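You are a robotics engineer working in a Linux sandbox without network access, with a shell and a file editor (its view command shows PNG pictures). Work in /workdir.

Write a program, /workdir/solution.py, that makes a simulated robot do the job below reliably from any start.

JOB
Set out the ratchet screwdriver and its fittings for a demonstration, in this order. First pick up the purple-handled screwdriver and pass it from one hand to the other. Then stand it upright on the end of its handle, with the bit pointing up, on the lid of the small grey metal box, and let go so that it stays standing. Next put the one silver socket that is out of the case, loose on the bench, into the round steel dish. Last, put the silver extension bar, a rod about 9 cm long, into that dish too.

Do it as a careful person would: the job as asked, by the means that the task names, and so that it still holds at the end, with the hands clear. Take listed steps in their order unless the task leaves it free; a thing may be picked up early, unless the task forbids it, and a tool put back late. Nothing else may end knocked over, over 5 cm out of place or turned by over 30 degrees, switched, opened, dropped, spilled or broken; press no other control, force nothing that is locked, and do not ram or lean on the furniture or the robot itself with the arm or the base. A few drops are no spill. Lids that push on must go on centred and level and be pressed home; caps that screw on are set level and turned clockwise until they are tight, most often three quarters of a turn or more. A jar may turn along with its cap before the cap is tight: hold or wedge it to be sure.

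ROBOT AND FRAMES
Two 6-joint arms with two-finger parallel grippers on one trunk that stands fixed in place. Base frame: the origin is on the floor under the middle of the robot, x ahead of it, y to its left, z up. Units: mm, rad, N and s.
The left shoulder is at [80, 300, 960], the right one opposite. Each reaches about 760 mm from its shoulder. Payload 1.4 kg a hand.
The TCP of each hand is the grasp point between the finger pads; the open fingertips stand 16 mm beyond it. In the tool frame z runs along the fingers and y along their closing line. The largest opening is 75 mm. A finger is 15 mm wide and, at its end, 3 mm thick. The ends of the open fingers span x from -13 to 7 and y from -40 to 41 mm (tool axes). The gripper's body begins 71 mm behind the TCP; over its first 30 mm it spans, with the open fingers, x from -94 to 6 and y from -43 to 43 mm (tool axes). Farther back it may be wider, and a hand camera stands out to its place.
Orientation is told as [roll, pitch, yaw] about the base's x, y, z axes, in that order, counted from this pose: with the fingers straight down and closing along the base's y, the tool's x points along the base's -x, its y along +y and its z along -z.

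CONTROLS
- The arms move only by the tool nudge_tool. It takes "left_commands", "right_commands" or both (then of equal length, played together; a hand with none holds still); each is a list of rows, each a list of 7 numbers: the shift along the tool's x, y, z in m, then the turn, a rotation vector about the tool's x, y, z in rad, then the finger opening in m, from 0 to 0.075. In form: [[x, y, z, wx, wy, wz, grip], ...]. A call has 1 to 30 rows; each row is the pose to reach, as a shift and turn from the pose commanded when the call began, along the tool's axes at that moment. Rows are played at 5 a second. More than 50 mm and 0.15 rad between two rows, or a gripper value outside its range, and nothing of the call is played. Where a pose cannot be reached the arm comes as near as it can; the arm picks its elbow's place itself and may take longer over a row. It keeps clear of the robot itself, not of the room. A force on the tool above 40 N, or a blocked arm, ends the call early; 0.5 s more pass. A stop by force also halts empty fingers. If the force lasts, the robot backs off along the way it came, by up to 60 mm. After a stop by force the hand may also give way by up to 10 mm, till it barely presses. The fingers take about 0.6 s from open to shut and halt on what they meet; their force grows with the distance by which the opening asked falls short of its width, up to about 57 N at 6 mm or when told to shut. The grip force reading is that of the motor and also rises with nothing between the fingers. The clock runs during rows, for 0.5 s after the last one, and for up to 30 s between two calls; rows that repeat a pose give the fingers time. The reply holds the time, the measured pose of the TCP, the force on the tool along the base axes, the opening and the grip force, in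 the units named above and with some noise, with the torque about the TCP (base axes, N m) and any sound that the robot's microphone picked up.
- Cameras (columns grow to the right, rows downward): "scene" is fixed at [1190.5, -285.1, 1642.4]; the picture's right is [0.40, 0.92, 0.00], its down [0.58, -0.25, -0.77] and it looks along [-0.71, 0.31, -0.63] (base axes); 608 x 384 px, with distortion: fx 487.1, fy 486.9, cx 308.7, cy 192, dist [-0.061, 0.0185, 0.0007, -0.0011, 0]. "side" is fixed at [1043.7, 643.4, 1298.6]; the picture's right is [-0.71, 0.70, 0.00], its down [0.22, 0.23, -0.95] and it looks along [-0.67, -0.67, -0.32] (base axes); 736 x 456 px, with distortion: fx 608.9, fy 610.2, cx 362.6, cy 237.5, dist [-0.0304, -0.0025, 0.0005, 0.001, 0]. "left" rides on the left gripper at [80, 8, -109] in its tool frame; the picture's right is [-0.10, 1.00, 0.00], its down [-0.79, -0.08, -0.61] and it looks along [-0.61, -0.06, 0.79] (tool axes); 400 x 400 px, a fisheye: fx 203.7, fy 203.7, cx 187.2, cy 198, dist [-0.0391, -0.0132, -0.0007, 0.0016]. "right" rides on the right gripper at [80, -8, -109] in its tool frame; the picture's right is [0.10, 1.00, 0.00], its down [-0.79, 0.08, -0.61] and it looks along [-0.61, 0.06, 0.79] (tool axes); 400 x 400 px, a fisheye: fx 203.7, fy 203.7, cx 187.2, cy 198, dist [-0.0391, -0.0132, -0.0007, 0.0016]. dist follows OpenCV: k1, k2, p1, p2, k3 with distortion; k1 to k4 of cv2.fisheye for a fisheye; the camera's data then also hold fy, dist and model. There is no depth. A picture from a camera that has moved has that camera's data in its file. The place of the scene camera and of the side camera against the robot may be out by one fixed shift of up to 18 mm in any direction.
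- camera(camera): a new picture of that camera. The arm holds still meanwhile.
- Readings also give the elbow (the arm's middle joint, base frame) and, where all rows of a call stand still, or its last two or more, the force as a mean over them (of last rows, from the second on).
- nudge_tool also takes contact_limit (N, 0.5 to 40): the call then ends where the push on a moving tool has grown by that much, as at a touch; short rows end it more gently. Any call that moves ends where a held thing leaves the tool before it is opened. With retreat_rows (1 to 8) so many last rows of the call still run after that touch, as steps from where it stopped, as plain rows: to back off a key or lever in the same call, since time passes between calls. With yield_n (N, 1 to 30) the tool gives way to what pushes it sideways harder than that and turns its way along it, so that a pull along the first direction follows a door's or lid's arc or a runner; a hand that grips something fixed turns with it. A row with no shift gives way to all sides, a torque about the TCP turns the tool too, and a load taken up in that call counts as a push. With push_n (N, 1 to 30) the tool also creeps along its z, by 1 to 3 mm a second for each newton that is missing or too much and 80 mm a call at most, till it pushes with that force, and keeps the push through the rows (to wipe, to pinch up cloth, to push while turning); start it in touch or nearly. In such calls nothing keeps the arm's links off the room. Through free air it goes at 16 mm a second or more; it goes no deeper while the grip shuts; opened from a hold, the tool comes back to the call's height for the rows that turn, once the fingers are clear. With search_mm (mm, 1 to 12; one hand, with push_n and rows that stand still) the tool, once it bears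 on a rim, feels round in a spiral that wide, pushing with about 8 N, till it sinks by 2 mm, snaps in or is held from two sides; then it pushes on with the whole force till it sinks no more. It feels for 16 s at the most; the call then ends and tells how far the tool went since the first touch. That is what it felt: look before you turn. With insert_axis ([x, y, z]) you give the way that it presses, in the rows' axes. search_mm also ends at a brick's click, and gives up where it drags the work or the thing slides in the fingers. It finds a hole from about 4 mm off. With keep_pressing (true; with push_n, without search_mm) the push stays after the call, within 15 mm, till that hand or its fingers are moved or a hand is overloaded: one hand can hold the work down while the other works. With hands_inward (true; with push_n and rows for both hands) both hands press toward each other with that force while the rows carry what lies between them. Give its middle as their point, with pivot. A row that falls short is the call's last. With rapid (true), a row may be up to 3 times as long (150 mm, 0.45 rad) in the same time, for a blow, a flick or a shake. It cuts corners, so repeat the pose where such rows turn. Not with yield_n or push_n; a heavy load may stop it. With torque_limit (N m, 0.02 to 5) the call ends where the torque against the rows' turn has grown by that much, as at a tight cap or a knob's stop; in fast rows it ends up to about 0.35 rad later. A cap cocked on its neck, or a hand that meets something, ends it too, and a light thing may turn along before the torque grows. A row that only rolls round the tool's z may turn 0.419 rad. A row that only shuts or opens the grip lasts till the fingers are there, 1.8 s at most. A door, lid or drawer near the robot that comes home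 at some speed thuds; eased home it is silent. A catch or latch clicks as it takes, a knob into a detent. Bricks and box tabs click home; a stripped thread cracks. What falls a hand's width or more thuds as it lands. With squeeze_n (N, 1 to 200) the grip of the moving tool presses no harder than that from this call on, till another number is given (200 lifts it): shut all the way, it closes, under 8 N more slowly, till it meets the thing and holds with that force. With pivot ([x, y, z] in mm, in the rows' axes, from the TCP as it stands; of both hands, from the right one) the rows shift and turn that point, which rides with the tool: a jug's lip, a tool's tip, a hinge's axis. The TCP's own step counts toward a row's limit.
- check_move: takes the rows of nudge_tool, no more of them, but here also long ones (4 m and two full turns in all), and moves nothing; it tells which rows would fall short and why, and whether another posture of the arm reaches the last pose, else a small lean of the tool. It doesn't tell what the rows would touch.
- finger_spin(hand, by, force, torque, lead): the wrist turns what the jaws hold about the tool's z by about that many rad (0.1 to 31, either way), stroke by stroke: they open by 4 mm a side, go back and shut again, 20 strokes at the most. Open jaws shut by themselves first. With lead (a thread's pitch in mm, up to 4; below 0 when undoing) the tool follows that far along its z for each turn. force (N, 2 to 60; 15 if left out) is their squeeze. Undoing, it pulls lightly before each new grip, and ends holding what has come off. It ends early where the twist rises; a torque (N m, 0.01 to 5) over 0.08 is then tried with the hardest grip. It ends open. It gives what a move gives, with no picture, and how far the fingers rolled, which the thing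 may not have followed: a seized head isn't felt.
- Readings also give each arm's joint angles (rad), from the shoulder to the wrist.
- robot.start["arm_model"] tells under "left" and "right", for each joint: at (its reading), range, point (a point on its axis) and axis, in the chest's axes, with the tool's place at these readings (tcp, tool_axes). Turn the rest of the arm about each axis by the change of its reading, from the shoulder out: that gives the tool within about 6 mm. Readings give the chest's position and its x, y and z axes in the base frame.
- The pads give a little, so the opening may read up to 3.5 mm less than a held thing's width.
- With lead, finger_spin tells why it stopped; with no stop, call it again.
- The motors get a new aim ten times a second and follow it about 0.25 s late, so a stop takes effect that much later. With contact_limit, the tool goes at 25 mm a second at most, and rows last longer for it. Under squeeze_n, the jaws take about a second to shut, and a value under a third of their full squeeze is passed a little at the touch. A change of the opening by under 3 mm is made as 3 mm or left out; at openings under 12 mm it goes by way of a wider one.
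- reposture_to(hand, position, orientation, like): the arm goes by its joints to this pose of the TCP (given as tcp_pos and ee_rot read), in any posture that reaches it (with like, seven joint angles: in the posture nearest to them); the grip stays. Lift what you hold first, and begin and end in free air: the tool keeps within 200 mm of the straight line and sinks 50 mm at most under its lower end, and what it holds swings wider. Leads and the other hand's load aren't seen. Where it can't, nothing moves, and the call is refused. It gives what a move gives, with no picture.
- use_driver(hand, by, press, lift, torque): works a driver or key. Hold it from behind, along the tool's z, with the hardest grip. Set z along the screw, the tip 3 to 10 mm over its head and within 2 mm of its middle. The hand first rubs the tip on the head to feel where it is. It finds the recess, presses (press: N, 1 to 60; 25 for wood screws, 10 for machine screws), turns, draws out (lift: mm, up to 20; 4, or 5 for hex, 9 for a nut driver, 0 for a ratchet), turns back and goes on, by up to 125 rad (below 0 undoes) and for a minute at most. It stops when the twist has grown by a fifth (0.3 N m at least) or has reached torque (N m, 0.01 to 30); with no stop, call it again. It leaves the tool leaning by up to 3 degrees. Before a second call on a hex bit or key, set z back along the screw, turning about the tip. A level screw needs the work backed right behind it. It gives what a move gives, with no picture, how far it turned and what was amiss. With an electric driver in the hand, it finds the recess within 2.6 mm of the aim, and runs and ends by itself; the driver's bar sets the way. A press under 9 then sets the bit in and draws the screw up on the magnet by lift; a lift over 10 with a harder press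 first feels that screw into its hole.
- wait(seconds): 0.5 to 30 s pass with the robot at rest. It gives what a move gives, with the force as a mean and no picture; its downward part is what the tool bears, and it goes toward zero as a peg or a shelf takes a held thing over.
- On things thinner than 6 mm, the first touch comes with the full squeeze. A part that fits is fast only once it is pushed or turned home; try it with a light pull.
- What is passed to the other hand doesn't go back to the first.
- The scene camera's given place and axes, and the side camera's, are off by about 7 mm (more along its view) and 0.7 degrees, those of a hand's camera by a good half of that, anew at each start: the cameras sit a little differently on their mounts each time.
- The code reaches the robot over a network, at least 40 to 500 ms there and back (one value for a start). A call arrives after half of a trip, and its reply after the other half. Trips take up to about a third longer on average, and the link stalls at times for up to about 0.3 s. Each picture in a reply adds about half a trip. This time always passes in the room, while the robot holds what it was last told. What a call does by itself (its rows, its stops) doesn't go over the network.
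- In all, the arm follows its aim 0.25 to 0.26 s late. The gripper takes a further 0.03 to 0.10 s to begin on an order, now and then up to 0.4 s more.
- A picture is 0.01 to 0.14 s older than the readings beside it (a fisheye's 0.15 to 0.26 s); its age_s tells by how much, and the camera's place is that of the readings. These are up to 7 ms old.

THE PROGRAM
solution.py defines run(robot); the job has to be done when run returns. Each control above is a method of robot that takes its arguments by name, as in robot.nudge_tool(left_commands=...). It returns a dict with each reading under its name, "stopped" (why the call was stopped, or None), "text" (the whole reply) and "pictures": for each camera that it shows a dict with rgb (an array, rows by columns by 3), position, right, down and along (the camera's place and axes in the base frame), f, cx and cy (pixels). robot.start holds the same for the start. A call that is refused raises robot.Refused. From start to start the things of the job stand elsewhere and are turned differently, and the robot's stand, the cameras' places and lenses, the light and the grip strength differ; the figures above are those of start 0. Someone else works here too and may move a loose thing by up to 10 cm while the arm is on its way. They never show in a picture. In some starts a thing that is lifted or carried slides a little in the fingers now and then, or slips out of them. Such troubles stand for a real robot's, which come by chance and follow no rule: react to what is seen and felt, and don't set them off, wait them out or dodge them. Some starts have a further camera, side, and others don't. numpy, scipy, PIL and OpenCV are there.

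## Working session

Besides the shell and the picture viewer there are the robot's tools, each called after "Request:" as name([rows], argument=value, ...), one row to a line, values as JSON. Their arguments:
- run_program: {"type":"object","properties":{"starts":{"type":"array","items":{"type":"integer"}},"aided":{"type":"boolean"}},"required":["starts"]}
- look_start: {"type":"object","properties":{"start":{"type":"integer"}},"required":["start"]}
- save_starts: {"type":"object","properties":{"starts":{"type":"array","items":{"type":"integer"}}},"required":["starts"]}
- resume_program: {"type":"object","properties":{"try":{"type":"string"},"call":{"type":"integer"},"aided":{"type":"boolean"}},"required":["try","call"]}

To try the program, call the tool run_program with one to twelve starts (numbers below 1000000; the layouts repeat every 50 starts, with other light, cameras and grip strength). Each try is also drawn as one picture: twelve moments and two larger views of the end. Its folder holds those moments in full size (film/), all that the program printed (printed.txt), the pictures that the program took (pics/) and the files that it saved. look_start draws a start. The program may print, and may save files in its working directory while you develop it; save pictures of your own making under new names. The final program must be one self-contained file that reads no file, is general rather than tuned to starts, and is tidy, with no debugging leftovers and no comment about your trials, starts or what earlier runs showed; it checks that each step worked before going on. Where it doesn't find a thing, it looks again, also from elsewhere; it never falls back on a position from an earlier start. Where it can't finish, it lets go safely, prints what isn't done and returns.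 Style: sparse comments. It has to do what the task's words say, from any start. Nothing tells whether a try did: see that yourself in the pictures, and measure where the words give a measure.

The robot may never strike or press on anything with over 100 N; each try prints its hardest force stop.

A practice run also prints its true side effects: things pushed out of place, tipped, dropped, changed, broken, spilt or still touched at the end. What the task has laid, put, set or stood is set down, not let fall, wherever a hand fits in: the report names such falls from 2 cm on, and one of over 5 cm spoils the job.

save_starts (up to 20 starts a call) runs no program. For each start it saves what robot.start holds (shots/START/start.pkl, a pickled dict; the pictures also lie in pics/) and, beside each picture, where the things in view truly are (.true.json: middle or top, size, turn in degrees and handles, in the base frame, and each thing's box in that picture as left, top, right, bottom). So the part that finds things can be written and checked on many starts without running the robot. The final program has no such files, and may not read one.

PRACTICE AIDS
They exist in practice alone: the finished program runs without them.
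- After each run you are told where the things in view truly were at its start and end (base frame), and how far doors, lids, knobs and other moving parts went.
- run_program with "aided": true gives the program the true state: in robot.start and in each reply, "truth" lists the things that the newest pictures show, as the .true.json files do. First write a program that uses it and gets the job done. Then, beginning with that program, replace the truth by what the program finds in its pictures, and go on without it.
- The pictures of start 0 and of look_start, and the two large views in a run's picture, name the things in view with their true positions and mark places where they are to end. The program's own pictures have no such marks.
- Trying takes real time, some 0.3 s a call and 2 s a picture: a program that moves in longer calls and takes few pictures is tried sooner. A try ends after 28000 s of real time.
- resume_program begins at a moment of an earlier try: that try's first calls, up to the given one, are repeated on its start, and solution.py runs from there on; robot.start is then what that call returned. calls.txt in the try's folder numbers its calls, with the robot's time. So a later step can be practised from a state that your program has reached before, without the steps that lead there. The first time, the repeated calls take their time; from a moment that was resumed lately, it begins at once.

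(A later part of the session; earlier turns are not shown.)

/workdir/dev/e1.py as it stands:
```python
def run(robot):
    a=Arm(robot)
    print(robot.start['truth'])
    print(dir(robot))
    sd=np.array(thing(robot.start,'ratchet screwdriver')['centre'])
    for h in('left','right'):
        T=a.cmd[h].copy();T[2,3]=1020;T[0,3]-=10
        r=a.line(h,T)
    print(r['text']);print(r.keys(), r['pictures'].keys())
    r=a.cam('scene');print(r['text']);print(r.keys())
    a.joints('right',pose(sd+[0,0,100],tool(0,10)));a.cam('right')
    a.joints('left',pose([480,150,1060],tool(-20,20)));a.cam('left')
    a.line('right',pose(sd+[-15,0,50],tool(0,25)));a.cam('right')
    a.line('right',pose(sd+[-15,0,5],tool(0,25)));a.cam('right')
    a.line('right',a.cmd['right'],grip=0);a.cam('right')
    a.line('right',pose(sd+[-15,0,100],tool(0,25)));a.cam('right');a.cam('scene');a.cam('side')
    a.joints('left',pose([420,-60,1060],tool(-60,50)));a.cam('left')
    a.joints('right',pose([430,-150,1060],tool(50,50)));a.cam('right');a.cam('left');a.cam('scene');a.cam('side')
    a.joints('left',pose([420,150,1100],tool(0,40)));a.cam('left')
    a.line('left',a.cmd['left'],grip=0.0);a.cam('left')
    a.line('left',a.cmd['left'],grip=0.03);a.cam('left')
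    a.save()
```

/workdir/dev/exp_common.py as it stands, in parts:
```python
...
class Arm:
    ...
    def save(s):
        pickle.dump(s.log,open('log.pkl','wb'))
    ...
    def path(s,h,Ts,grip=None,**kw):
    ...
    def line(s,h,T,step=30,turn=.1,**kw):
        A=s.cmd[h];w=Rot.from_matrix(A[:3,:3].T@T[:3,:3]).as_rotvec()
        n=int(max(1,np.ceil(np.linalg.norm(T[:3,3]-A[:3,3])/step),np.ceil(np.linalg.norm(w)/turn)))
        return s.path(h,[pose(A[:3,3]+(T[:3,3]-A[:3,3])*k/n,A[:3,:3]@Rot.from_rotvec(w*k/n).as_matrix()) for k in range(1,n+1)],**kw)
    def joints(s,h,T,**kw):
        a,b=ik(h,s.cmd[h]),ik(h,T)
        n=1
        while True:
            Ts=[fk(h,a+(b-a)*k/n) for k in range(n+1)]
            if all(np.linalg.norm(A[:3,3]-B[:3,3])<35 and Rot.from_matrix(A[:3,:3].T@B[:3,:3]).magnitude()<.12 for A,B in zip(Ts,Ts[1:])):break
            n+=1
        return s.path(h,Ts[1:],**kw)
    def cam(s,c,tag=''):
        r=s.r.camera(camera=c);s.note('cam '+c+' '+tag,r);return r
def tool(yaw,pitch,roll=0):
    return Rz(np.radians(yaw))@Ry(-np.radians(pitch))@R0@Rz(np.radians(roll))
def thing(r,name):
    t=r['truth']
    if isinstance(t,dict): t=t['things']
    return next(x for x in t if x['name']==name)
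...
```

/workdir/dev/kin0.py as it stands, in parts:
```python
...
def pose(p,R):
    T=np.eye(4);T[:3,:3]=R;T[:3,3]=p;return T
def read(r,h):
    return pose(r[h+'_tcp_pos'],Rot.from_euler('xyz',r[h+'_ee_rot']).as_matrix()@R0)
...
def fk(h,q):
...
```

Request:
resume_program(try="runs/004_start4", call=60, aided=true)

```text
start 4: the program ran to its end; ended at 205 s after 126 calls; force stops 0; side effects: driver shaft is still touched; picture: runs/005_start4/film.png
truly, at the start (base frame, mm): ratchet screwdriver middle [452.0, -300.0, 916.0], turned -90.0 degrees; box cover plate middle [480.0, 200.0, 941.0], turned -90.0 degrees; thirteen millimetre socket middle [475.0, -76.0, 912.0], turned 133.0 degrees; steel parts dish middle [768.0, 136.0, 921.0], turned -175.0 degrees; extension bar middle [624.0, -19.0, 906.0], turned -90.0 degrees; die-cast box middle [480.0, 200.0, 920.0], turned -90.0 degrees; ratchet collar middle [513.0, -300.0, 917.0], turned to -0.0 degrees (shut -24.0, open 24.0); back cover screw middle [508.0, 152.0, 941.0], turned -90.0 degrees; magnetic bit holder middle [560.0, -300.0, 919.0], turned to -0.0 degrees (shut 0.0, open 360.0); cross-head bit middle [606.0, -300.0, 920.0], turned -90.0 degrees
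truly, at the end (base frame, mm): ratchet screwdriver middle [467.0, 211.0, 995.0], turned 52.0 degrees; box cover plate middle [480.0, 200.0, 941.0], turned -90.0 degrees; thirteen millimetre socket middle [475.0, -76.0, 912.0], turned 133.0 degrees; steel parts dish middle [768.0, 136.0, 921.0], turned -175.0 degrees; extension bar middle [624.0, -19.0, 906.0], turned -90.0 degrees; ratchet collar middle [451.0, 224.0, 1052.0], turned to 0.0 degrees (shut -24.0, open 24.0); back cover screw middle [508.0, 152.0, 941.0], turned -90.0 degrees; die-cast box middle [480.0, 200.0, 920.0], turned -90.0 degrees; magnetic bit holder middle [439.0, 235.0, 1097.0], turned to 0.9 degrees (shut 0.0, open 360.0); cross-head bit middle [427.0, 245.0, 1140.0], turned 52.0 degrees; hex bit middle [824.0, -78.0, 925.0], turned -90.0 degrees; hex bit middle [824.0, -89.0, 925.0], turned -90.0 degrees; hex bit middle [824.0, -100.0, 925.0], turned -90.0 degrees; hex bit middle [824.0, -111.0, 925.0], turned -90.0 degrees; socket adaptor middle [824.0, -133.0, 925.0], turned -90.0 degrees; star bit middle [847.0, -78.0, 925.0], turned -90.0 degrees
truly, parts that move: ratchet collar turns from -24 (shut) to 24 (open) degrees: -0 at the start, -0 to -0 on the way, 0 at the end; magnetic bit holder turns from 0 (shut) to 360 (open) degrees: -0 at the start, -0 to 0.9 on the way, 0.9 at the end; clear bit cover turns from 0 (shut) to 200 (open) degrees: 200 at the start, 200 to 200 on the way, 200 at the end
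  settled [ 1.5 -0.2  2.3] [-0.   0.  -0.1]
  settled [3.2 1.  4.5] [ 0.1 -0.3 -0. ]
tilt 2 -20 1.7 [482.6 200.7 943.5]
   -> [483.  201.  943.5] 0.0
  settled [-0.9  0.1 -0.1] [0.2 0.6 0.2]
  settled [0.8 0.1 7.4] [-0.4 -1.1 -0.3]
tilt 2 70 2.4 [482.7 200.9 943.5]
   -> [483.  200.  943.5] 0.0
  settled [-0.   0.7  0.2] [ 0.  0. -0.]
  settled [-0.3  0.6  1.8] [-0.1 -0.5  0.2]
tilt 2 160 3.2 [480.8 199.  943.6]
   -> [481.  199.  943.5] 0.0
  settled [-0.7 -0.1 -0. ] [-0.   0.2  0.1]
  settled [0.1 0.3 5.4] [-0.1 -0.3 -0. ]
tilt 3 -20 2.5 [482.9 200.  943.6]
   -> [483.  199.  943.5] 0.0
  settled [0.8 0.  2.4] [-0.1 -0.3  0.2]
  settled [0.5 0.  6.6] [-0.3 -0.5  0. ]
tilt 3 70 3.0 [482.  200.2 943.6]
   -> [482.  199.  943.5] 0.0
  settled [ 0.3  0.4 -0.2] [-0.2  0.1  0. ]
  settled [-0.7 -0.3  1.1] [-0.1 -0.3 -0.2]
tilt 3 160 3.9 [480.5 199.  943.6]
   -> [480.9 199.2 944.7] 19.9
```

```bash
cd /workdir && cat > dev/camu.py <<'E'
import numpy as np, cv2
def project(c,P):
    Q=(np.asarray(P,float)-c['position'])@np.array([c['right'],c['down'],c['along']]).T
    k=c['dist']
    if c['model']=='fisheye':
        r=np.hypot(Q[...,0],Q[...,1]);t=np.arctan2(r,Q[...,2]);t2=t*t
        s=t*(1+t2*(k[0]+t2*(k[1]+t2*(k[2]+t2*k[3]))))/np.maximum(r,1e-9)
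        u,v=Q[...,0]*s,Q[...,1]*s
    else:
        x,y=Q[...,0]/Q[...,2],Q[...,1]/Q[...,2];r2=x*x+y*y
        s=1+r2*(k[0]+r2*(k[1]+r2*k[4]))
        u=x*s+2*k[2]*x*y+k[3]*(r2+2*x*x);v=y*s+k[2]*(r2+2*y*y)+2*k[3]*x*y
    return np.stack([c['cx']+c['f']*u,c['cy']+c['fy']*v],-1)
def slab(c,O,U,V,us,vs):
    P=O+us[None,:,None]*U+vs[:,None,None]*V
    m=project(c,P).astype(np.float32)
    return cv2.remap(c['rgb'][:,:,::-1],m[...,0],m[...,1],cv2.INTER_CUBIC)
E
cat > /tmp/a.py <<'E'
import sys;sys.path.insert(0,'dev')
from kin0 import *
from camu import *
import pickle
L=pickle.load(open('runs/004_start4/log.pkl','rb'))
pics=[]
for tag,r,c in L:
    if 'time' in r: last=r
    for n,p in r['pictures'].items(): pics.append((n,p,last))
side=[x for x in pics if x[0]=='side'];right=[x for x in pics if x[0]=='right']
out=[]
for (n,p,r),h in [(side[0],'right'),(right[-1],'left')]:
    T=read(r,h)
    us=np.arange(-330,60,.4);vs=np.arange(-150,130,.4)
    im=slab(p,T[:3,3],T[:3,2],T[:3,0],us,vs)
    im=(255*(im/255.)**.55).astype(np.uint8)
    for u in range(-320,60,20):
        cv2.line(im,(int((u+330)/.4),0),(int((u+330)/.4),999),(0,255,0) if u==0 else (200,200,100),1);cv2.putText(im,str(u),(int((u+330)/.4)-15,12),0,.4,(0,0,255))
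    for v in range(-140,130,20):
        cv2.line(im,(0,int((v+150)/.4)),(999,int((v+150)/.4)),(0,255,0) if v==0 else (200,200,100),1);cv2.putText(im,str(v),(0,int((v+150)/.4)),0,.4,(0,0,255))
    out.append(im)
cv2.imwrite('/tmp/m0.png',np.hstack(out))
E
python3 /tmp/a.py
```

```text
(no output)
```

View /tmp/m0.png

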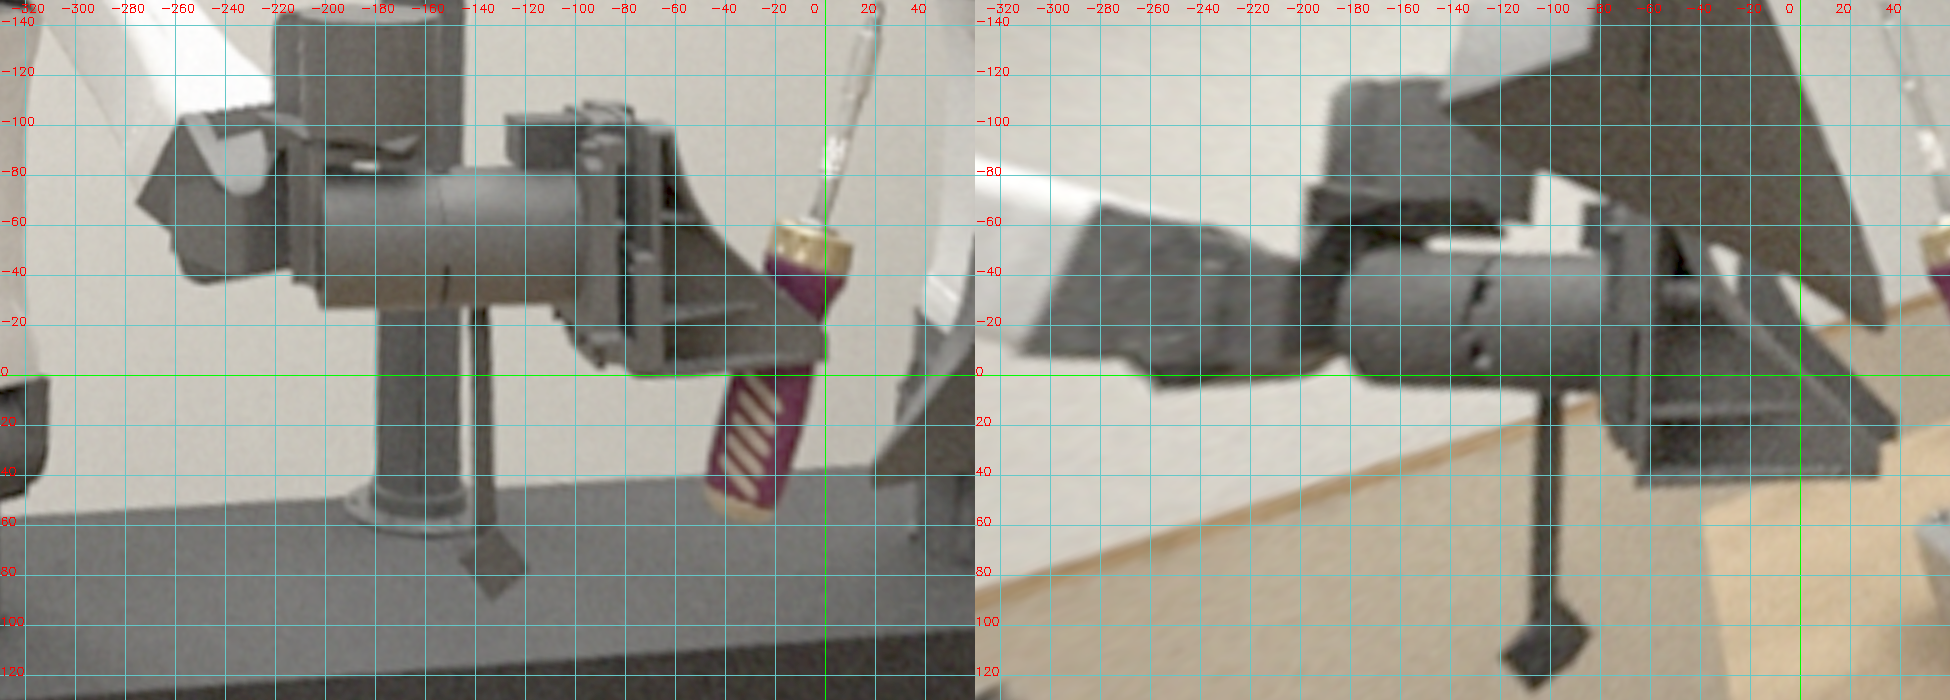

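```bash
cd /workdir && cat > /tmp/a.py <<'E'
import sys;sys.path.insert(0,'dev')
from kin0 import *
from camu import *
import pickle,json
def grid(im,us,vs,st):
    for u in range(int(np.ceil(us[0]/st))*st,int(us[-1]),st):
        x=int(round((u-us[0])/(us[1]-us[0])));im[:,x]=im[:,x]*.6+np.array([0,100,0]);cv2.putText(im,str(u),(x-10,12),0,.35,(0,0,255))
    for v in range(int(np.ceil(vs[0]/st))*st,int(vs[-1]),st):
        y=int(round((v-vs[0])/(vs[1]-vs[0])));im[y]=im[y]*.6+np.array([0,100,0]);cv2.putText(im,str(v),(0,y),0,.35,(0,0,255))
    return im
def face(p,O,U,us,vs,st=10):
    w=O-p['position'];V=np.cross(w,U);V/=np.linalg.norm(V)
    return grid(slab(p,O,U,V,us,vs),us,vs,st)
X=np.array([1.,0,0]);Y=np.array([0,1.,0]);Z=np.array([0,0,1.])
rows=[]
d=pickle.load(open('shots/9/start.pkl','rb'))
rows.append(face(d['pictures']['side'],np.array([398.5,-400,914.5]),np.array([1,0,.028]),np.arange(-30,250,.2),np.arange(-30,30,.2)))
d=pickle.load(open('shots/17/start.pkl','rb'))
rows.append(face(d['pictures']['side'],np.array([398.5,-400,914.5]),np.array([1,0,.028]),np.arange(-30,250,.2),np.arange(-30,30,.2)))
d=pickle.load(open('shots/5/start.pkl','rb'))
a=face(d['pictures']['side'],np.array([624,-19,906]),X,np.arange(-80,80,.2),np.arange(-30,30,.2))
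b=face(d['pictures']['side'],np.array([532,-43,900]),Z,np.arange(-50,70,.2),np.arange(-30,30,.2))
rows.append(np.hstack([a,b]))
d=pickle.load(open('shots/2/start.pkl','rb'))
g=np.arange(-100,100,.4)
a=grid(slab(d['pictures']['scene'],np.array([726,194,942]),X,Y,g,g),g,g,20)
b=grid(slab(d['pictures']['scene'],np.array([726,194,902]),X,Y,g,g),g,g,20)
d=pickle.load(open('shots/26/start.pkl','rb'))
p=d['pictures']['side'];O=np.array([783,165,900.]);U=np.cross(O-p['position'],Z);U/=np.linalg.norm(U)
c=grid(slab(p,O,U,-Z,np.arange(-100,100,.5),np.arange(-150,100,.5)),np.arange(-100,100,.5),np.arange(-150,100,.5),20)
rows.append(np.hstack([a,b,c]))
cv2.imwrite('/tmp/m0.png',np.vstack(rows))
E
python3 /tmp/a.py
```

```text
(no output)
```

View /tmp/m0.png

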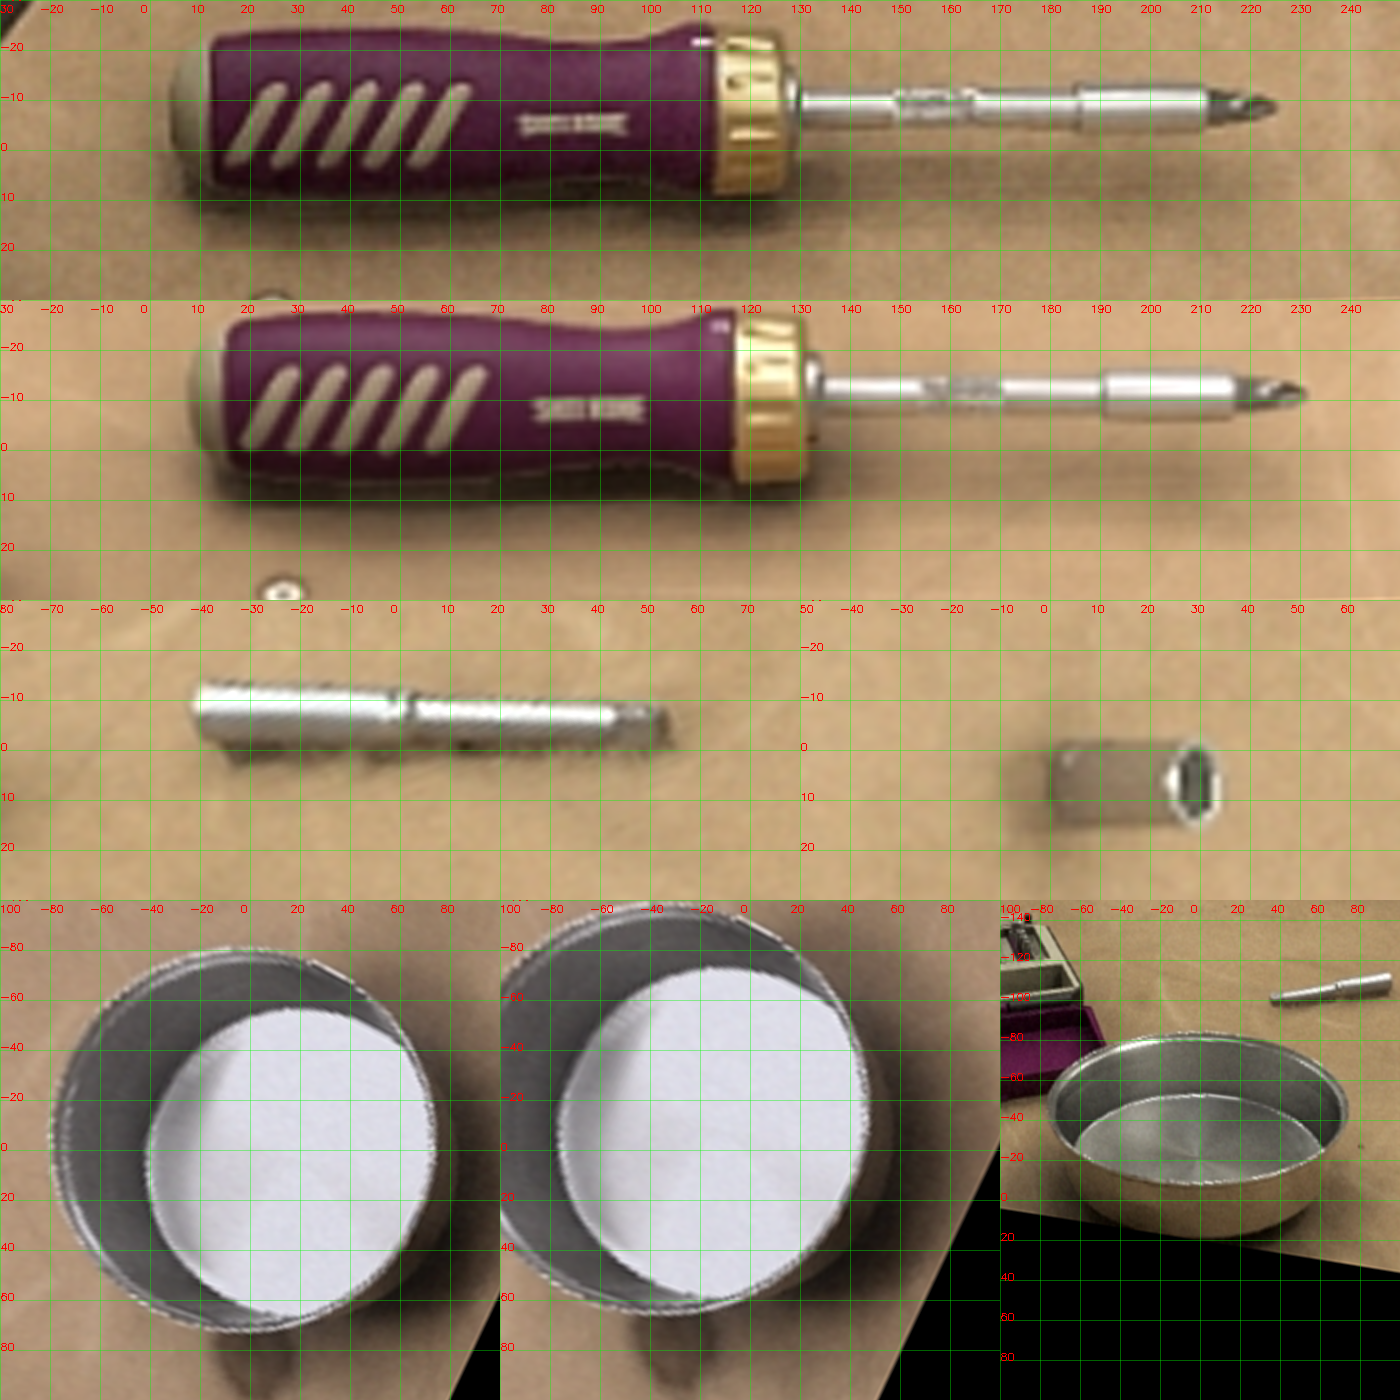

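```bash
cd /workdir
cat > dev/reach.py <<'E'
import numpy as np, json, glob
from scipy.spatial.transform import Rotation as Rot
L1,L2,L3,L4,OFF=264.,252.3,73.8,166.5,44.
BASE={'left':np.array([60,300,960.]),'right':np.array([60,-300,960.])}
LO=np.array([-2.5,-1.53,.24,-1.535,-1.535,-2.059]);HI=np.array([2.5,2.05,3.05,1.535,1.535,2.059])
def rot(ax,a):
    a=np.asarray(a,float);return Rot.from_rotvec(a.reshape(-1,1)*np.eye(3)[ax]).as_matrix().reshape(a.shape+(3,3))
def ik(h,p,R):
    w=p-R@[OFF,0,L4]-BASE[h];q0=np.arctan2(w[...,1],w[...,0]);M=rot(2,-q0)@R
    s=np.arctan2(M[...,0,2],M[...,2,2])%(2*np.pi)
    r=np.hypot(w[...,0],w[...,1])-20-L3*np.sin(s);z=w[...,2]-L3*np.cos(s)
    with np.errstate(invalid='ignore'): e=np.arccos((r*r+z*z-L1*L1-L2*L2)/(2*L1*L2))
    q1=np.arctan2(r,z)-np.arctan2(L2*np.sin(e),L1+L2*np.cos(e))
    return np.stack([q0,q1,e+.24,s-q1-e-.24,-np.arcsin(M[...,1,2]),np.arctan2(M[...,1,0],M[...,1,1])],-1)
def hand(w):
    S=[]
    for sg in(-1,1):
        for z,t,xs in[(14,2,[4,-4,-11]),(6,3,[3,-6,-15]),(-4,4,[2,-10,-22]),(-16,5.5,[1,-15,-31]),(-30,7.5,[0,-20,-40]),(-45,10,[-2,-28,-54]),(-60,12,[-4,-30,-56,-82])]:
            S+=[(x,sg*(w/2+t),z,t) for x in xs]
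    nf=len(S)
    S+=[(x,y,-76,14) for x in(-8,-44,-82) for y in(-30,0,30)]
    S+=[(-44,0,z,31) for z in(-105,-135,-165)]+[(-80,0,-100,16),(87,0,-116,17),(55,0,-120,8),(25,0,-120,8),(0,0,-120,8)]
    return np.array(S,float),nf
def balls(h,q,w):
    A=rot(2,q[:,0]);p1=BASE[h]+A@[20,0,0];p2=p1+A@rot(1,q[:,1])@[0,0,L1];F=A@rot(1,q[:,1]+q[:,2]-.24);p3=p2+F@[0,0,L2]
    B=A@rot(1,q[:,1]+q[:,2]+q[:,3]);p4=p3+B@[0,0,L3];C=B@rot(0,q[:,4])@rot(2,q[:,5]);p=p4+C@[OFF,0,L4]
    S,nf=hand(w);H=p[:,None]+S[:,:3]@C.transpose(0,2,1)
    arm=[p1+(p2-p1)*t for t in(.3,.5,.7,.85,1)]+[p2+(p3-p2)*t+F@[-55*(1-t),0,0] for t in(.2,.35,.5,.65,.8,.9,1)]+[(p3+p4)/2,p4+B@[-60,0,0]]
    return np.concatenate([H,np.stack(arm,1)],1),np.r_[S[:,3],[38,38,38,42,48],[42,36,36,36,38,38,40],40,46],nf
def gaps(C,r,W):
    g={}
    g['bench']=C[...,2]-900-r
    d=np.abs(C-np.r_[W['box'],921.5])-[40,60,24];g['box']=np.linalg.norm(np.maximum(d,0),axis=-1)+np.minimum(d.max(-1),0)-r
    rho=np.linalg.norm(C[...,:2]-W['dish'],axis=-1);z=C[...,2]
    t=np.clip(((rho-66)*8+(z-913)*28)/848,-.4,1);g['dish']=np.minimum(np.hypot(rho-66-8*t,z-913-28*t)-2,np.where(rho<66,z-913,99))-r
    rho=np.linalg.norm(C[...,:2]-W['drv'],axis=-1)
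    g['drv']=np.minimum(np.hypot(rho,np.maximum(0,np.maximum(z-1055,955-z)))-17,np.hypot(rho,np.maximum(0,np.maximum(z-1160,955-z)))-5)-r
    return g
def toolR(yaw,pitch,roll): return rot(2,np.radians(yaw))@rot(1,np.radians(180-np.asarray(pitch,float)))@rot(2,np.radians(roll))
def mesh(*a): return [x.ravel().astype(float) for x in np.meshgrid(*a,indexing='ij')]
def score(h,p,R,w,W):
    q=ik(h,p,R);ok=np.all((q>LO+[0,0,.25,.06,.06,.06])&(q<HI-.06),1)
    out=np.full(len(p),-99.)
    if ok.any():
        C,r,nf=balls(h,q[ok],w);g=gaps(C,r,W)
        dist=np.linalg.norm(C-p[ok][:,None],axis=-1);need=np.minimum(2+dist*.07,15)
        g['bench'][:,:6]+=3;g['bench'][:,22:28]+=3
        out[ok]=np.min([(g['bench']-need).min(1),(g['box']-need).min(1),(g['dish']-need).min(1),(g['drv']-need-15).min(1)],0)
    return out
def layout(s):
    T={}
    for f in glob.glob(f'shots/{s}/pics/*.true.json'):
        for t in json.load(open(f))['things']: T[t['name']]=np.array(t['centre'])
    return dict(box=T['die-cast box'][:2],dish=T['steel parts dish'][:2],socket=T['thirteen millimetre socket'][:2],bar=T['extension bar'][:2])
if __name__=='__main__':
  for s in range(30):
    W=layout(s);W['drv']=W['box'];line=f'{s:2d} '
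    for h in('left','right'):
        yaw,pit=mesh(range(-150,151,10),range(0,51,5));R=toolR(yaw,pit,0*yaw)
        p=np.r_[W['socket'],918]+0*R[:,0];sc=score(h,p,R,40,W);i=np.argmax(np.minimum(sc,5)-pit*.001)
        line+=f'| {h[0]} sock {sc[i]:4.0f} y{yaw[i]:4.0f} p{pit[i]:2.0f} '
        pit,u,rl=mesh(range(0,56,3),[-35,-25,-15],[-30,-20,-10,0,10,20,30])
        R=rot(0,np.radians(rl))@toolR(0*pit,pit,0*pit);p=np.c_[W['bar'][0]+u,W['bar'][1]+0*u,906+0*u]-R@[0,0,8]
        p[:,2]=np.maximum(p[:,2],900.5-np.min([(R@[7,y,16])[:,2] for y in(-8,8)],0))
        sc=score(h,p,R,26,W);i=np.argmax(np.minimum(sc,5)-pit*.001-abs(rl)*.01)
        line+=f'bar {sc[i]:4.0f} p{pit[i]:2.0f} u{u[i]:3.0f} r{rl[i]:3.0f} '
        b=np.degrees(np.arctan2(*(W['dish']-BASE[h][:2])[::-1]))
        yaw,pit,rl,an,rr,hh=mesh(b+np.arange(-60,61,15),range(30,81,5),range(-110,111,22),b+np.arange(120,241,30),[0,25,45],[0,8,16,24,32,40])
        R=toolR(yaw,pit,rl);p=np.c_[W['dish'][0]+rr*np.cos(np.radians(an)),W['dish'][1]+rr*np.sin(np.radians(an)),926+hh]-R@[0,0,6]
        sc=score(h,p,R,28,W);i=np.argmax(np.minimum(sc,0)*10+np.minimum(sc,5)*.1-hh*.1)
        line+=f'dish D{np.linalg.norm(W["dish"]-BASE[h][:2]-[20,0]):4.0f} {sc[i]:4.0f} h{hh[i]:2.0f} y{yaw[i]-b:3.0f} p{pit[i]:2.0f} r{rl[i]:4.0f} '
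    print(line,flush=True)
E
time python3 dev/reach.py
```

```text
 0 | l sock    2 y -30 p45 bar    0 p48 u-25 r-10 dish D 641    7 h 8 y-30 p50 r   0 | r sock    2 y 110 p45 bar    2 p45 u-25 r  0 dish D 825  -99 h 0 y-60 p30 r-110 
 1 | l sock    2 y  30 p45 bar    2 p45 u-25 r  0 dish D 505    7 h 8 y-60 p30 r   0 | r sock    2 y  60 p45 bar    2 p45 u-25 r  0 dish D 763    1 h40 y 30 p75 r -44 
 2 | l sock   -0 y-140 p 0 bar    2 p45 u-25 r  0 dish D 655    4 h 8 y-30 p55 r   0 | r sock    2 y  80 p45 bar    2 p45 u-15 r  0 dish D 813  -99 h 0 y-60 p30 r-110 
 3 | l sock    2 y   0 p45 bar   -1 p48 u-35 r-20 dish D 750    1 h32 y-15 p70 r  44 | r sock    2 y -40 p45 bar    2 p45 u-35 r  0 dish D 795    1 h40 y 15 p75 r -88 
 4 | l sock    2 y -10 p45 bar    2 p45 u-25 r  0 dish D 707    2 h32 y 30 p70 r  44 | r sock    2 y  10 p45 bar    2 p45 u-15 r  0 dish D 815  -99 h 0 y-60 p30 r-110 
 5 | l sock    2 y -10 p45 bar    2 p45 u-25 r  0 dish D 656    7 h 8 y-15 p50 r   0 | r sock    2 y -40 p45 bar    2 p45 u-15 r  0 dish D 836  -99 h 0 y-60 p30 r-110 
 6 | l sock    2 y -50 p45 bar   -1 p48 u-35 r-20 dish D 715    7 h24 y-15 p60 r   0 | r sock    2 y 110 p45 bar    2 p45 u-35 r  0 dish D 798    0 h40 y 15 p80 r -66 
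 7 | l sock   -2 y  50 p35 bar    2 p45 u-25 r  0 dish D 592    7 h 8 y-45 p45 r   0 | r sock   -3 y  60 p50 bar    2 p45 u-15 r  0 dish D 830  -99 h 0 y-60 p30 r-110 
 8 | l sock   -8 y  10 p40 bar   -1 p48 u-35 r-20 dish D 665    4 h 8 y-15 p55 r   0 | r sock   -1 y  70 p45 bar    2 p45 u-35 r  0 dish D 732    5 h32 y-15 p65 r -22 
 9 | l sock    2 y -60 p45 bar   -1 p48 u-35 r-20 dish D 567    7 h 8 y-60 p50 r   0 | r sock    2 y -40 p45 bar    2 p45 u-35 r  0 dish D 702    3 h16 y 15 p60 r -22 
10 | l sock    2 y  50 p45 bar    2 p45 u-15 r  0 dish D 593    7 h 8 y-45 p45 r   0 | r sock    2 y -30 p45 bar    2 p45 u-35 r  0 dish D 832  -99 h 0 y-60 p30 r-110 
11 | l sock    2 y   0 p45 bar    0 p48 u-25 r-10 dish D 708    5 h24 y-15 p60 r   0 | r sock    2 y  40 p45 bar    2 p45 u-25 r  0 dish D 794    1 h40 y-15 p75 r  88 
12 | l sock    2 y -50 p45 bar    2 p45 u-15 r  0 dish D 726    6 h40 y-45 p75 r  44 | r sock    2 y  50 p45 bar    2 p45 u-35 r  0 dish D 890  -99 h 0 y-60 p30 r-110 
13 | l sock    2 y -50 p45 bar   -1 p48 u-35 r-20 dish D 703    7 h24 y-15 p60 r   0 | r sock    2 y   0 p45 bar    2 p45 u-35 r  0 dish D 736    7 h32 y-15 p65 r  22 
14 | l sock   -0 y-120 p 5 bar    2 p45 u-25 r  0 dish D 728    6 h40 y-45 p75 r  44 | r sock    1 y  80 p45 bar    2 p45 u-15 r  0 dish D 839  -99 h 0 y-60 p30 r-110 
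15 | l sock    2 y -30 p45 bar    2 p45 u-25 r  0 dish D 595    7 h 8 y 45 p50 r   0 | r sock    2 y  10 p45 bar    2 p45 u-25 r  0 dish D 701    4 h16 y 15 p60 r  22 
16 | l sock    2 y   0 p45 bar    2 p45 u-25 r  0 dish D 665    2 h16 y 30 p60 r  22 | r sock   -3 y  50 p50 bar    2 p45 u-15 r  0 dish D 773    6 h40 y-15 p75 r  44 
17 | l sock    2 y -50 p45 bar   -1 p48 u-35 r-20 dish D 581    7 h 8 y-45 p40 r   0 | r sock    2 y  30 p45 bar    2 p45 u-35 r  0 dish D 706    3 h16 y  0 p60 r -22 
18 | l sock    2 y -50 p45 bar  -99 p 0 u-35 r  0 dish D 690    4 h 8 y  0 p55 r   0 | r sock    2 y  10 p45 bar    2 p45 u-15 r  0 dish D 743    5 h32 y 15 p65 r -22 
19 | l sock    2 y -40 p45 bar    2 p45 u-25 r  0 dish D 667    4 h16 y-30 p60 r -22 | r sock    2 y -10 p45 bar    2 p45 u-15 r  0 dish D 813  -99 h 0 y-60 p30 r-110 
20 | l sock    2 y -10 p45 bar   -1 p48 u-35 r-20 dish D 607    7 h 8 y-45 p50 r   0 | r sock    2 y   0 p45 bar    2 p45 u-35 r  0 dish D 760    1 h32 y 15 p70 r -44 
21 | l sock    2 y  30 p45 bar    0 p48 u-25 r-10 dish D 628    7 h 8 y-30 p50 r   0 | r sock    2 y -30 p45 bar    2 p45 u-25 r  0 dish D 762    2 h32 y  0 p70 r -44 
22 | l sock    2 y  10 p45 bar    2 p45 u-15 r  0 dish D 569    7 h 8 y-60 p50 r   0 | r sock    2 y 130 p45 bar    2 p45 u-35 r  0 dish D 828  -99 h 0 y-60 p30 r-110 
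23 | l sock    2 y -50 p45 bar   -1 p48 u-35 r-20 dish D 656    4 h 8 y-30 p55 r   0 | r sock    2 y -10 p45 bar    2 p45 u-35 r  0 dish D 702    4 h16 y  0 p55 r   0 
24 | l sock   -4 y-140 p 0 bar    2 p45 u-25 r  0 dish D 644    7 h 8 y-30 p50 r   0 | r sock   -1 y  70 p45 bar    2 p45 u-15 r  0 dish D 832  -99 h 0 y-60 p30 r-110 
25 | l sock    2 y -30 p45 bar  -99 p 0 u-35 r  0 dish D 752    2 h32 y-15 p65 r  44 | r sock    2 y -60 p45 bar    2 p45 u-15 r  0 dish D 738    7 h32 y-15 p65 r  22 
26 | l sock    2 y  10 p45 bar    2 p45 u-25 r  0 dish D 716    7 h32 y-30 p65 r  22 | r sock  -99 y-150 p 0 bar    2 p45 u-15 r  0 dish D 843  -99 h 0 y-60 p30 r-110 
27 | l sock    2 y -50 p45 bar   -1 p48 u-35 r-20 dish D 595    7 h 8 y-45 p45 r   0 | r sock    2 y  90 p45 bar    2 p45 u-35 r  0 dish D 678    4 h 8 y  0 p55 r   0 
28 | l sock    2 y  10 p45 bar    2 p45 u-15 r  0 dish D 654    4 h16 y 30 p55 r   0 | r sock    2 y  60 p45 bar    2 p45 u-35 r  0 dish D 818  -99 h 0 y-60 p30 r-110 
29 | l sock    2 y -70 p45 bar    2 p45 u-25 r  0 dish D 581    7 h 8 y 30 p40 r   0 | r sock    2 y  40 p45 bar    2 p45 u-15 r  0 dish D 691    4 h 8 y  0 p55 r   0 
real	0m52.187s
user	0m42.125s
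sys	0m10.162s
```

```bash
cd /workdir && cat > dev/e4.py <<'E'
def run(robot):
    a=Arm(robot);a.rep=lambda *x:None
    rng=np.random.default_rng(1)
    box=np.array(thing(robot.start,'box cover plate')['centre']);dish=np.array(thing(robot.start,'steel parts dish')['centre'])
    lo=np.array([-2.5,-1.5,.5,-1.45,-1.4,-1.9]);hi=np.array([2.5,2,3,1.45,1.4,1.9])
    for h in('left','right'):
        T=a.cmd[h].copy();T[2,3]=1020;T[0,3]-=10
        r=a.line(h,T)
    for h in('left','right'):
        home=a.cmd[h].copy();k=0
        if h=='right': a.joints(h,pose([330,-300,1080],tool(0,30)))
        else: a.joints(h,pose([330,300,1080],tool(0,30)))
        while k<(22 if h=='left' else 12):
            p=np.array([rng.uniform(380,720),box[1]+rng.uniform(-220,120),rng.uniform(1040,1110)])
            T=pose(p,tool(rng.uniform(-90,90),rng.uniform(10,60),rng.uniform(-40,40)*(k%2)))
            q=ik(h,T)
            if q is None or np.any(q<lo) or np.any(q>hi): continue
            c=p+T[:3,:3]@[80,0,-109];v=T[:3,:3].T@((box if k%3 else dish)-c);v/=np.linalg.norm(v)
            if v@[-.3,0,.95]<.85 or v@[.79,0,.61]<.1 or c[2]<1040: continue
            qa=ik(h,a.cmd[h])
            if min(min((fk(h,qa+(q-qa)*t)@[x,0,z,1])[2] for x,z in((0,16),(100,-116))) for t in np.linspace(0,1,15))<985: continue
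            a.joints(h,T);a.cam(h);k+=1
        a.joints(h,pose([330,300 if h=='left' else -300,1080],tool(0,30)))
        a.joints(h,home)
    a.cam('scene');a.cam('scene')
    a.save()
E
cat dev/kin0.py dev/exp_common.py dev/e4.py > solution.py
```

```text
(no output)
```

Request:
run_program(starts=[0,15,9,27], aided=true)

```text
start 0: the program ran to its end; ended at 90 s after 78 calls; force stops 0; side effects: none; picture: runs/006_start0/film.png
truly, at the start (base frame, mm): ratchet screwdriver middle [452.0, -350.0, 916.0], turned -90.0 degrees; box cover plate middle [480.0, 150.0, 941.0], turned -90.0 degrees; thirteen millimetre socket middle [446.0, -9.0, 912.0], turned -175.0 degrees; steel parts dish middle [717.0, 225.0, 921.0], turned -60.0 degrees; extension bar middle [624.0, -69.0, 906.0], turned -90.0 degrees; front cover screw middle [452.0, 198.0, 941.0], turned -90.0 degrees; die-cast box middle [480.0, 150.0, 920.0], turned -90.0 degrees; ratchet collar middle [513.0, -350.0, 917.0], turned to -0.0 degrees (shut -24.0, open 24.0); back cover screw middle [508.0, 102.0, 941.0], turned -90.0 degrees; magnetic bit holder middle [560.0, -350.0, 919.0], turned to -0.0 degrees (shut 0.0, open 360.0); cross-head bit middle [606.0, -350.0, 920.0], turned -90.0 degrees
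truly, at the end (base frame, mm): ratchet screwdriver middle [452.0, -350.0, 916.0], turned -90.0 degrees; box cover plate middle [480.0, 150.0, 941.0], turned -90.0 degrees; thirteen millimetre socket middle [446.0, -9.0, 912.0], turned -175.0 degrees; steel parts dish middle [717.0, 225.0, 921.0], turned -60.0 degrees; extension bar middle [624.0, -69.0, 906.0], turned -90.0 degrees; front cover screw middle [452.0, 198.0, 941.0], turned -90.0 degrees; die-cast box middle [480.0, 150.0, 920.0], turned -90.0 degrees; ratchet collar middle [513.0, -350.0, 917.0], turned to -0.0 degrees (shut -24.0, open 24.0); back cover screw middle [508.0, 102.0, 941.0], turned -90.0 degrees; magnetic bit holder middle [560.0, -350.0, 919.0], turned to -0.0 degrees (shut 0.0, open 360.0); cross-head bit middle [606.0, -350.0, 920.0], turned -90.0 degrees
truly, parts that move: ratchet collar turns from -24 (shut) to 24 (open) degrees: -0 at the start, -0 to -0 on the way, -0 at the end; magnetic bit holder turns from 0 (shut) to 360 (open) degrees: -0 at the start, -0 to -0 on the way, -0 at the end

start 15: the program ran to its end; ended at 107 s after 78 calls; force stops 0; side effects: none; picture: runs/006_start15/film.png
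truly, at the start (base frame, mm): ratchet screwdriver middle [402.0, -300.0, 916.0], turned -90.0 degrees; box cover plate middle [430.0, 200.0, 941.0], turned -90.0 degrees; thirteen millimetre socket middle [487.0, -94.0, 912.0], turned -36.0 degrees; steel parts dish middle [645.0, 115.0, 921.0], turned -162.0 degrees; extension bar middle [574.0, -19.0, 906.0], turned -90.0 degrees; die-cast box middle [430.0, 200.0, 920.0], turned -90.0 degrees; ratchet collar middle [463.0, -300.0, 917.0], turned to -0.0 degrees (shut -24.0, open 24.0); magnetic bit holder middle [510.0, -300.0, 919.0], turned to -0.0 degrees (shut 0.0, open 360.0); cross-head bit middle [556.0, -300.0, 920.0], turned -90.0 degrees
truly, at the end (base frame, mm): ratchet screwdriver middle [402.0, -300.0, 916.0], turned -90.0 degrees; box cover plate middle [430.0, 200.0, 941.0], turned -90.0 degrees; thirteen millimetre socket middle [487.0, -94.0, 912.0], turned -36.0 degrees; steel parts dish middle [645.0, 115.0, 921.0], turned -162.0 degrees; extension bar middle [574.0, -19.0, 906.0], turned -90.0 degrees; front cover screw middle [402.0, 248.0, 941.0], turned -90.0 degrees; die-cast box middle [430.0, 200.0, 920.0], turned -90.0 degrees; ratchet collar middle [463.0, -300.0, 917.0], turned to -0.0 degrees (shut -24.0, open 24.0); magnetic bit holder middle [510.0, -300.0, 919.0], turned to -0.0 degrees (shut 0.0, open 360.0); cross-head bit middle [556.0, -300.0, 920.0], turned -90.0 degrees
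truly, parts that move: ratchet collar turns from -24 (shut) to 24 (open) degrees: -0 at the start, -0 to -0 on the way, -0 at the end; magnetic bit holder turns from 0 (shut) to 360 (open) degrees: -0 at the start, -0 to -0 on the way, -0 at the end; purple case lid turns from 0 (shut) to 191 (open) degrees: 190.6 at the start, 190.6 to 190.6 on the way, 190.6 at the end

start 9: the program ran to its end; ended at 105 s after 78 calls; force stops 0; side effects: none; picture: runs/006_start9/film.png
truly, at the start (base frame, mm): ratchet screwdriver middle [452.0, -400.0, 916.0], turned -90.0 degrees; box cover plate middle [480.0, 100.0, 941.0], turned -90.0 degrees; thirteen millimetre socket middle [378.0, -76.0, 912.0], turned -41.0 degrees; steel parts dish middle [625.0, 143.0, 921.0], turned 93.0 degrees; extension bar middle [624.0, -119.0, 906.0], turned -90.0 degrees; front cover screw middle [452.0, 148.0, 941.0], turned -90.0 degrees; ratchet collar middle [513.0, -400.0, 917.0], turned to -0.0 degrees (shut -24.0, open 24.0); die-cast box middle [480.0, 100.0, 920.0], turned -90.0 degrees; magnetic bit holder middle [560.0, -400.0, 919.0], turned to -0.0 degrees (shut 0.0, open 360.0); back cover screw middle [508.0, 52.0, 941.0], turned -90.0 degrees; cross-head bit middle [606.0, -400.0, 920.0], turned -90.0 degrees
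truly, at the end (base frame, mm): ratchet screwdriver middle [452.0, -400.0, 916.0], turned -90.0 degrees; box cover plate middle [480.0, 100.0, 941.0], turned -90.0 degrees; thirteen millimetre socket middle [378.0, -76.0, 912.0], turned -41.0 degrees; steel parts dish middle [625.0, 143.0, 921.0], turned 93.0 degrees; extension bar middle [624.0, -119.0, 906.0], turned -90.0 degrees; front cover screw middle [452.0, 148.0, 941.0], turned -90.0 degrees; ratchet collar middle [513.0, -400.0, 917.0], turned to -0.0 degrees (shut -24.0, open 24.0); die-cast box middle [480.0, 100.0, 920.0], turned -90.0 degrees; magnetic bit holder middle [560.0, -400.0, 919.0], turned to -0.0 degrees (shut 0.0, open 360.0); back cover screw middle [508.0, 52.0, 941.0], turned -90.0 degrees; cross-head bit middle [606.0, -400.0, 920.0], turned -90.0 degrees
truly, parts that move: ratchet collar turns from -24 (shut) to 24 (open) degrees: -0 at the start, -0 to -0 on the way, -0 at the end; magnetic bit holder turns from 0 (shut) to 360 (open) degrees: -0 at the start, -0 to -0 on the way, -0 at the end; purple case lid turns from 0 (shut) to 191 (open) degrees: 190.6 at the start, 190.6 to 190.6 on the way, 190.6 at the end

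start 27: the program ran to its end; ended at 111 s after 78 calls; force stops 0; side effects: none; picture: runs/006_start27/film.png
truly, at the start (base frame, mm): ratchet screwdriver middle [452.0, -400.0, 916.0], turned -90.0 degrees; box cover plate middle [480.0, 100.0, 941.0], turned -90.0 degrees; thirteen millimetre socket middle [402.0, -126.0, 912.0], turned -118.0 degrees; steel parts dish middle [636.0, 88.0, 921.0], turned -150.0 degrees; extension bar middle [624.0, -119.0, 906.0], turned -90.0 degrees; front cover screw middle [452.0, 148.0, 941.0], turned -90.0 degrees; die-cast box middle [480.0, 100.0, 920.0], turned -90.0 degrees; ratchet collar middle [513.0, -400.0, 917.0], turned to -0.0 degrees (shut -24.0, open 24.0); magnetic bit holder middle [560.0, -400.0, 919.0], turned to -0.0 degrees (shut 0.0, open 360.0); back cover screw middle [508.0, 52.0, 941.0], turned -90.0 degrees; cross-head bit middle [606.0, -400.0, 920.0], turned -90.0 degrees
truly, at the end (base frame, mm): ratchet screwdriver middle [452.0, -400.0, 916.0], turned -90.0 degrees; box cover plate middle [480.0, 100.0, 941.0], turned -90.0 degrees; thirteen millimetre socket middle [402.0, -126.0, 912.0], turned -118.0 degrees; steel parts dish middle [636.0, 88.0, 921.0], turned -150.0 degrees; extension bar middle [624.0, -119.0, 906.0], turned -90.0 degrees; front cover screw middle [452.0, 148.0, 941.0], turned -90.0 degrees; die-cast box middle [480.0, 100.0, 920.0], turned -90.0 degrees; ratchet collar middle [513.0, -400.0, 917.0], turned to -0.0 degrees (shut -24.0, open 24.0); back cover screw middle [508.0, 52.0, 941.0], turned -90.0 degrees; magnetic bit holder middle [560.0, -400.0, 919.0], turned to -0.0 degrees (shut 0.0, open 360.0); cross-head bit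 middle [606.0, -400.0, 920.0], turned -90.0 degrees
truly, parts that move: ratchet collar turns from -24 (shut) to 24 (open) degrees: -0 at the start, -0 to -0 on the way, -0 at the end; magnetic bit holder turns from 0 (shut) to 360 (open) degrees: -0 at the start, -0 to -0 on the way, -0 at the end; purple case lid turns from 0 (shut) to 191 (open) degrees: 190.6 at the start, 190.6 to 190.6 on the way, 190.6 at the end
```

```bash
cd /workdir && cat > dev/logs.py <<'E'
import pickle
def pics(run):
    L=pickle.load(open(f'runs/{run}/log.pkl','rb'));out=[];last=None
    for tag,r,c in L:
        if 'time' in r: last=r
        for n,p in r['pictures'].items(): out.append((n,p,last,{t['name']:t for t in r.get('truth',[])}))
    return out
E
cat > /tmp/a.py <<'E'
import sys;sys.path.insert(0,'dev')
from camu import *
from logs import *
ims=[]
for run in ['006_start0','006_start15','006_start9','006_start27']:
    P=pics(run)
    for n,p,r,T in [P[i] for i in (0,5,12,24,-1)]:
        im=p['rgb'][:,:,::-1].copy()
        if n!='scene':
          for name in ['box cover plate','steel parts dish']:
            if name in T:
                c=np.array(T[name]['centre'])
                if name[0]=='b': Q=c+np.array([[40,60,2],[-40,60,2],[-40,-60,2],[40,-60,2]])
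                else: t=np.linspace(0,6.28,30);Q=c+np.c_[75*np.cos(t),75*np.sin(t),21+0*t]
                cv2.polylines(im,[project(p,Q).round().astype(np.int32)],True,(0,255,0))
        ims.append(cv2.resize(im,(380,380)))
print(T.get('die-cast box'),P[0][3].get('die-cast box'))
cv2.imwrite('/tmp/m0.png',np.vstack([np.hstack(ims[i*5:i*5+5]) for i in range(4)]))
E
python3 /tmp/a.py
```

```text
{'name': 'die-cast box', 'centre': [480.0, 100.0, 920.0], 'size': [120.0, 80.0, 40.0], 'yaw': -90.0, 'tilt': 0, 'foot_top_z': [900.0, 940.0]} {'name': 'die-cast box', 'centre': [480.0, 100.0, 920.0], 'size': [120.0, 80.0, 40.0], 'yaw': -90.0, 'tilt': 0, 'foot_top_z': [900.0, 940.0]}
```

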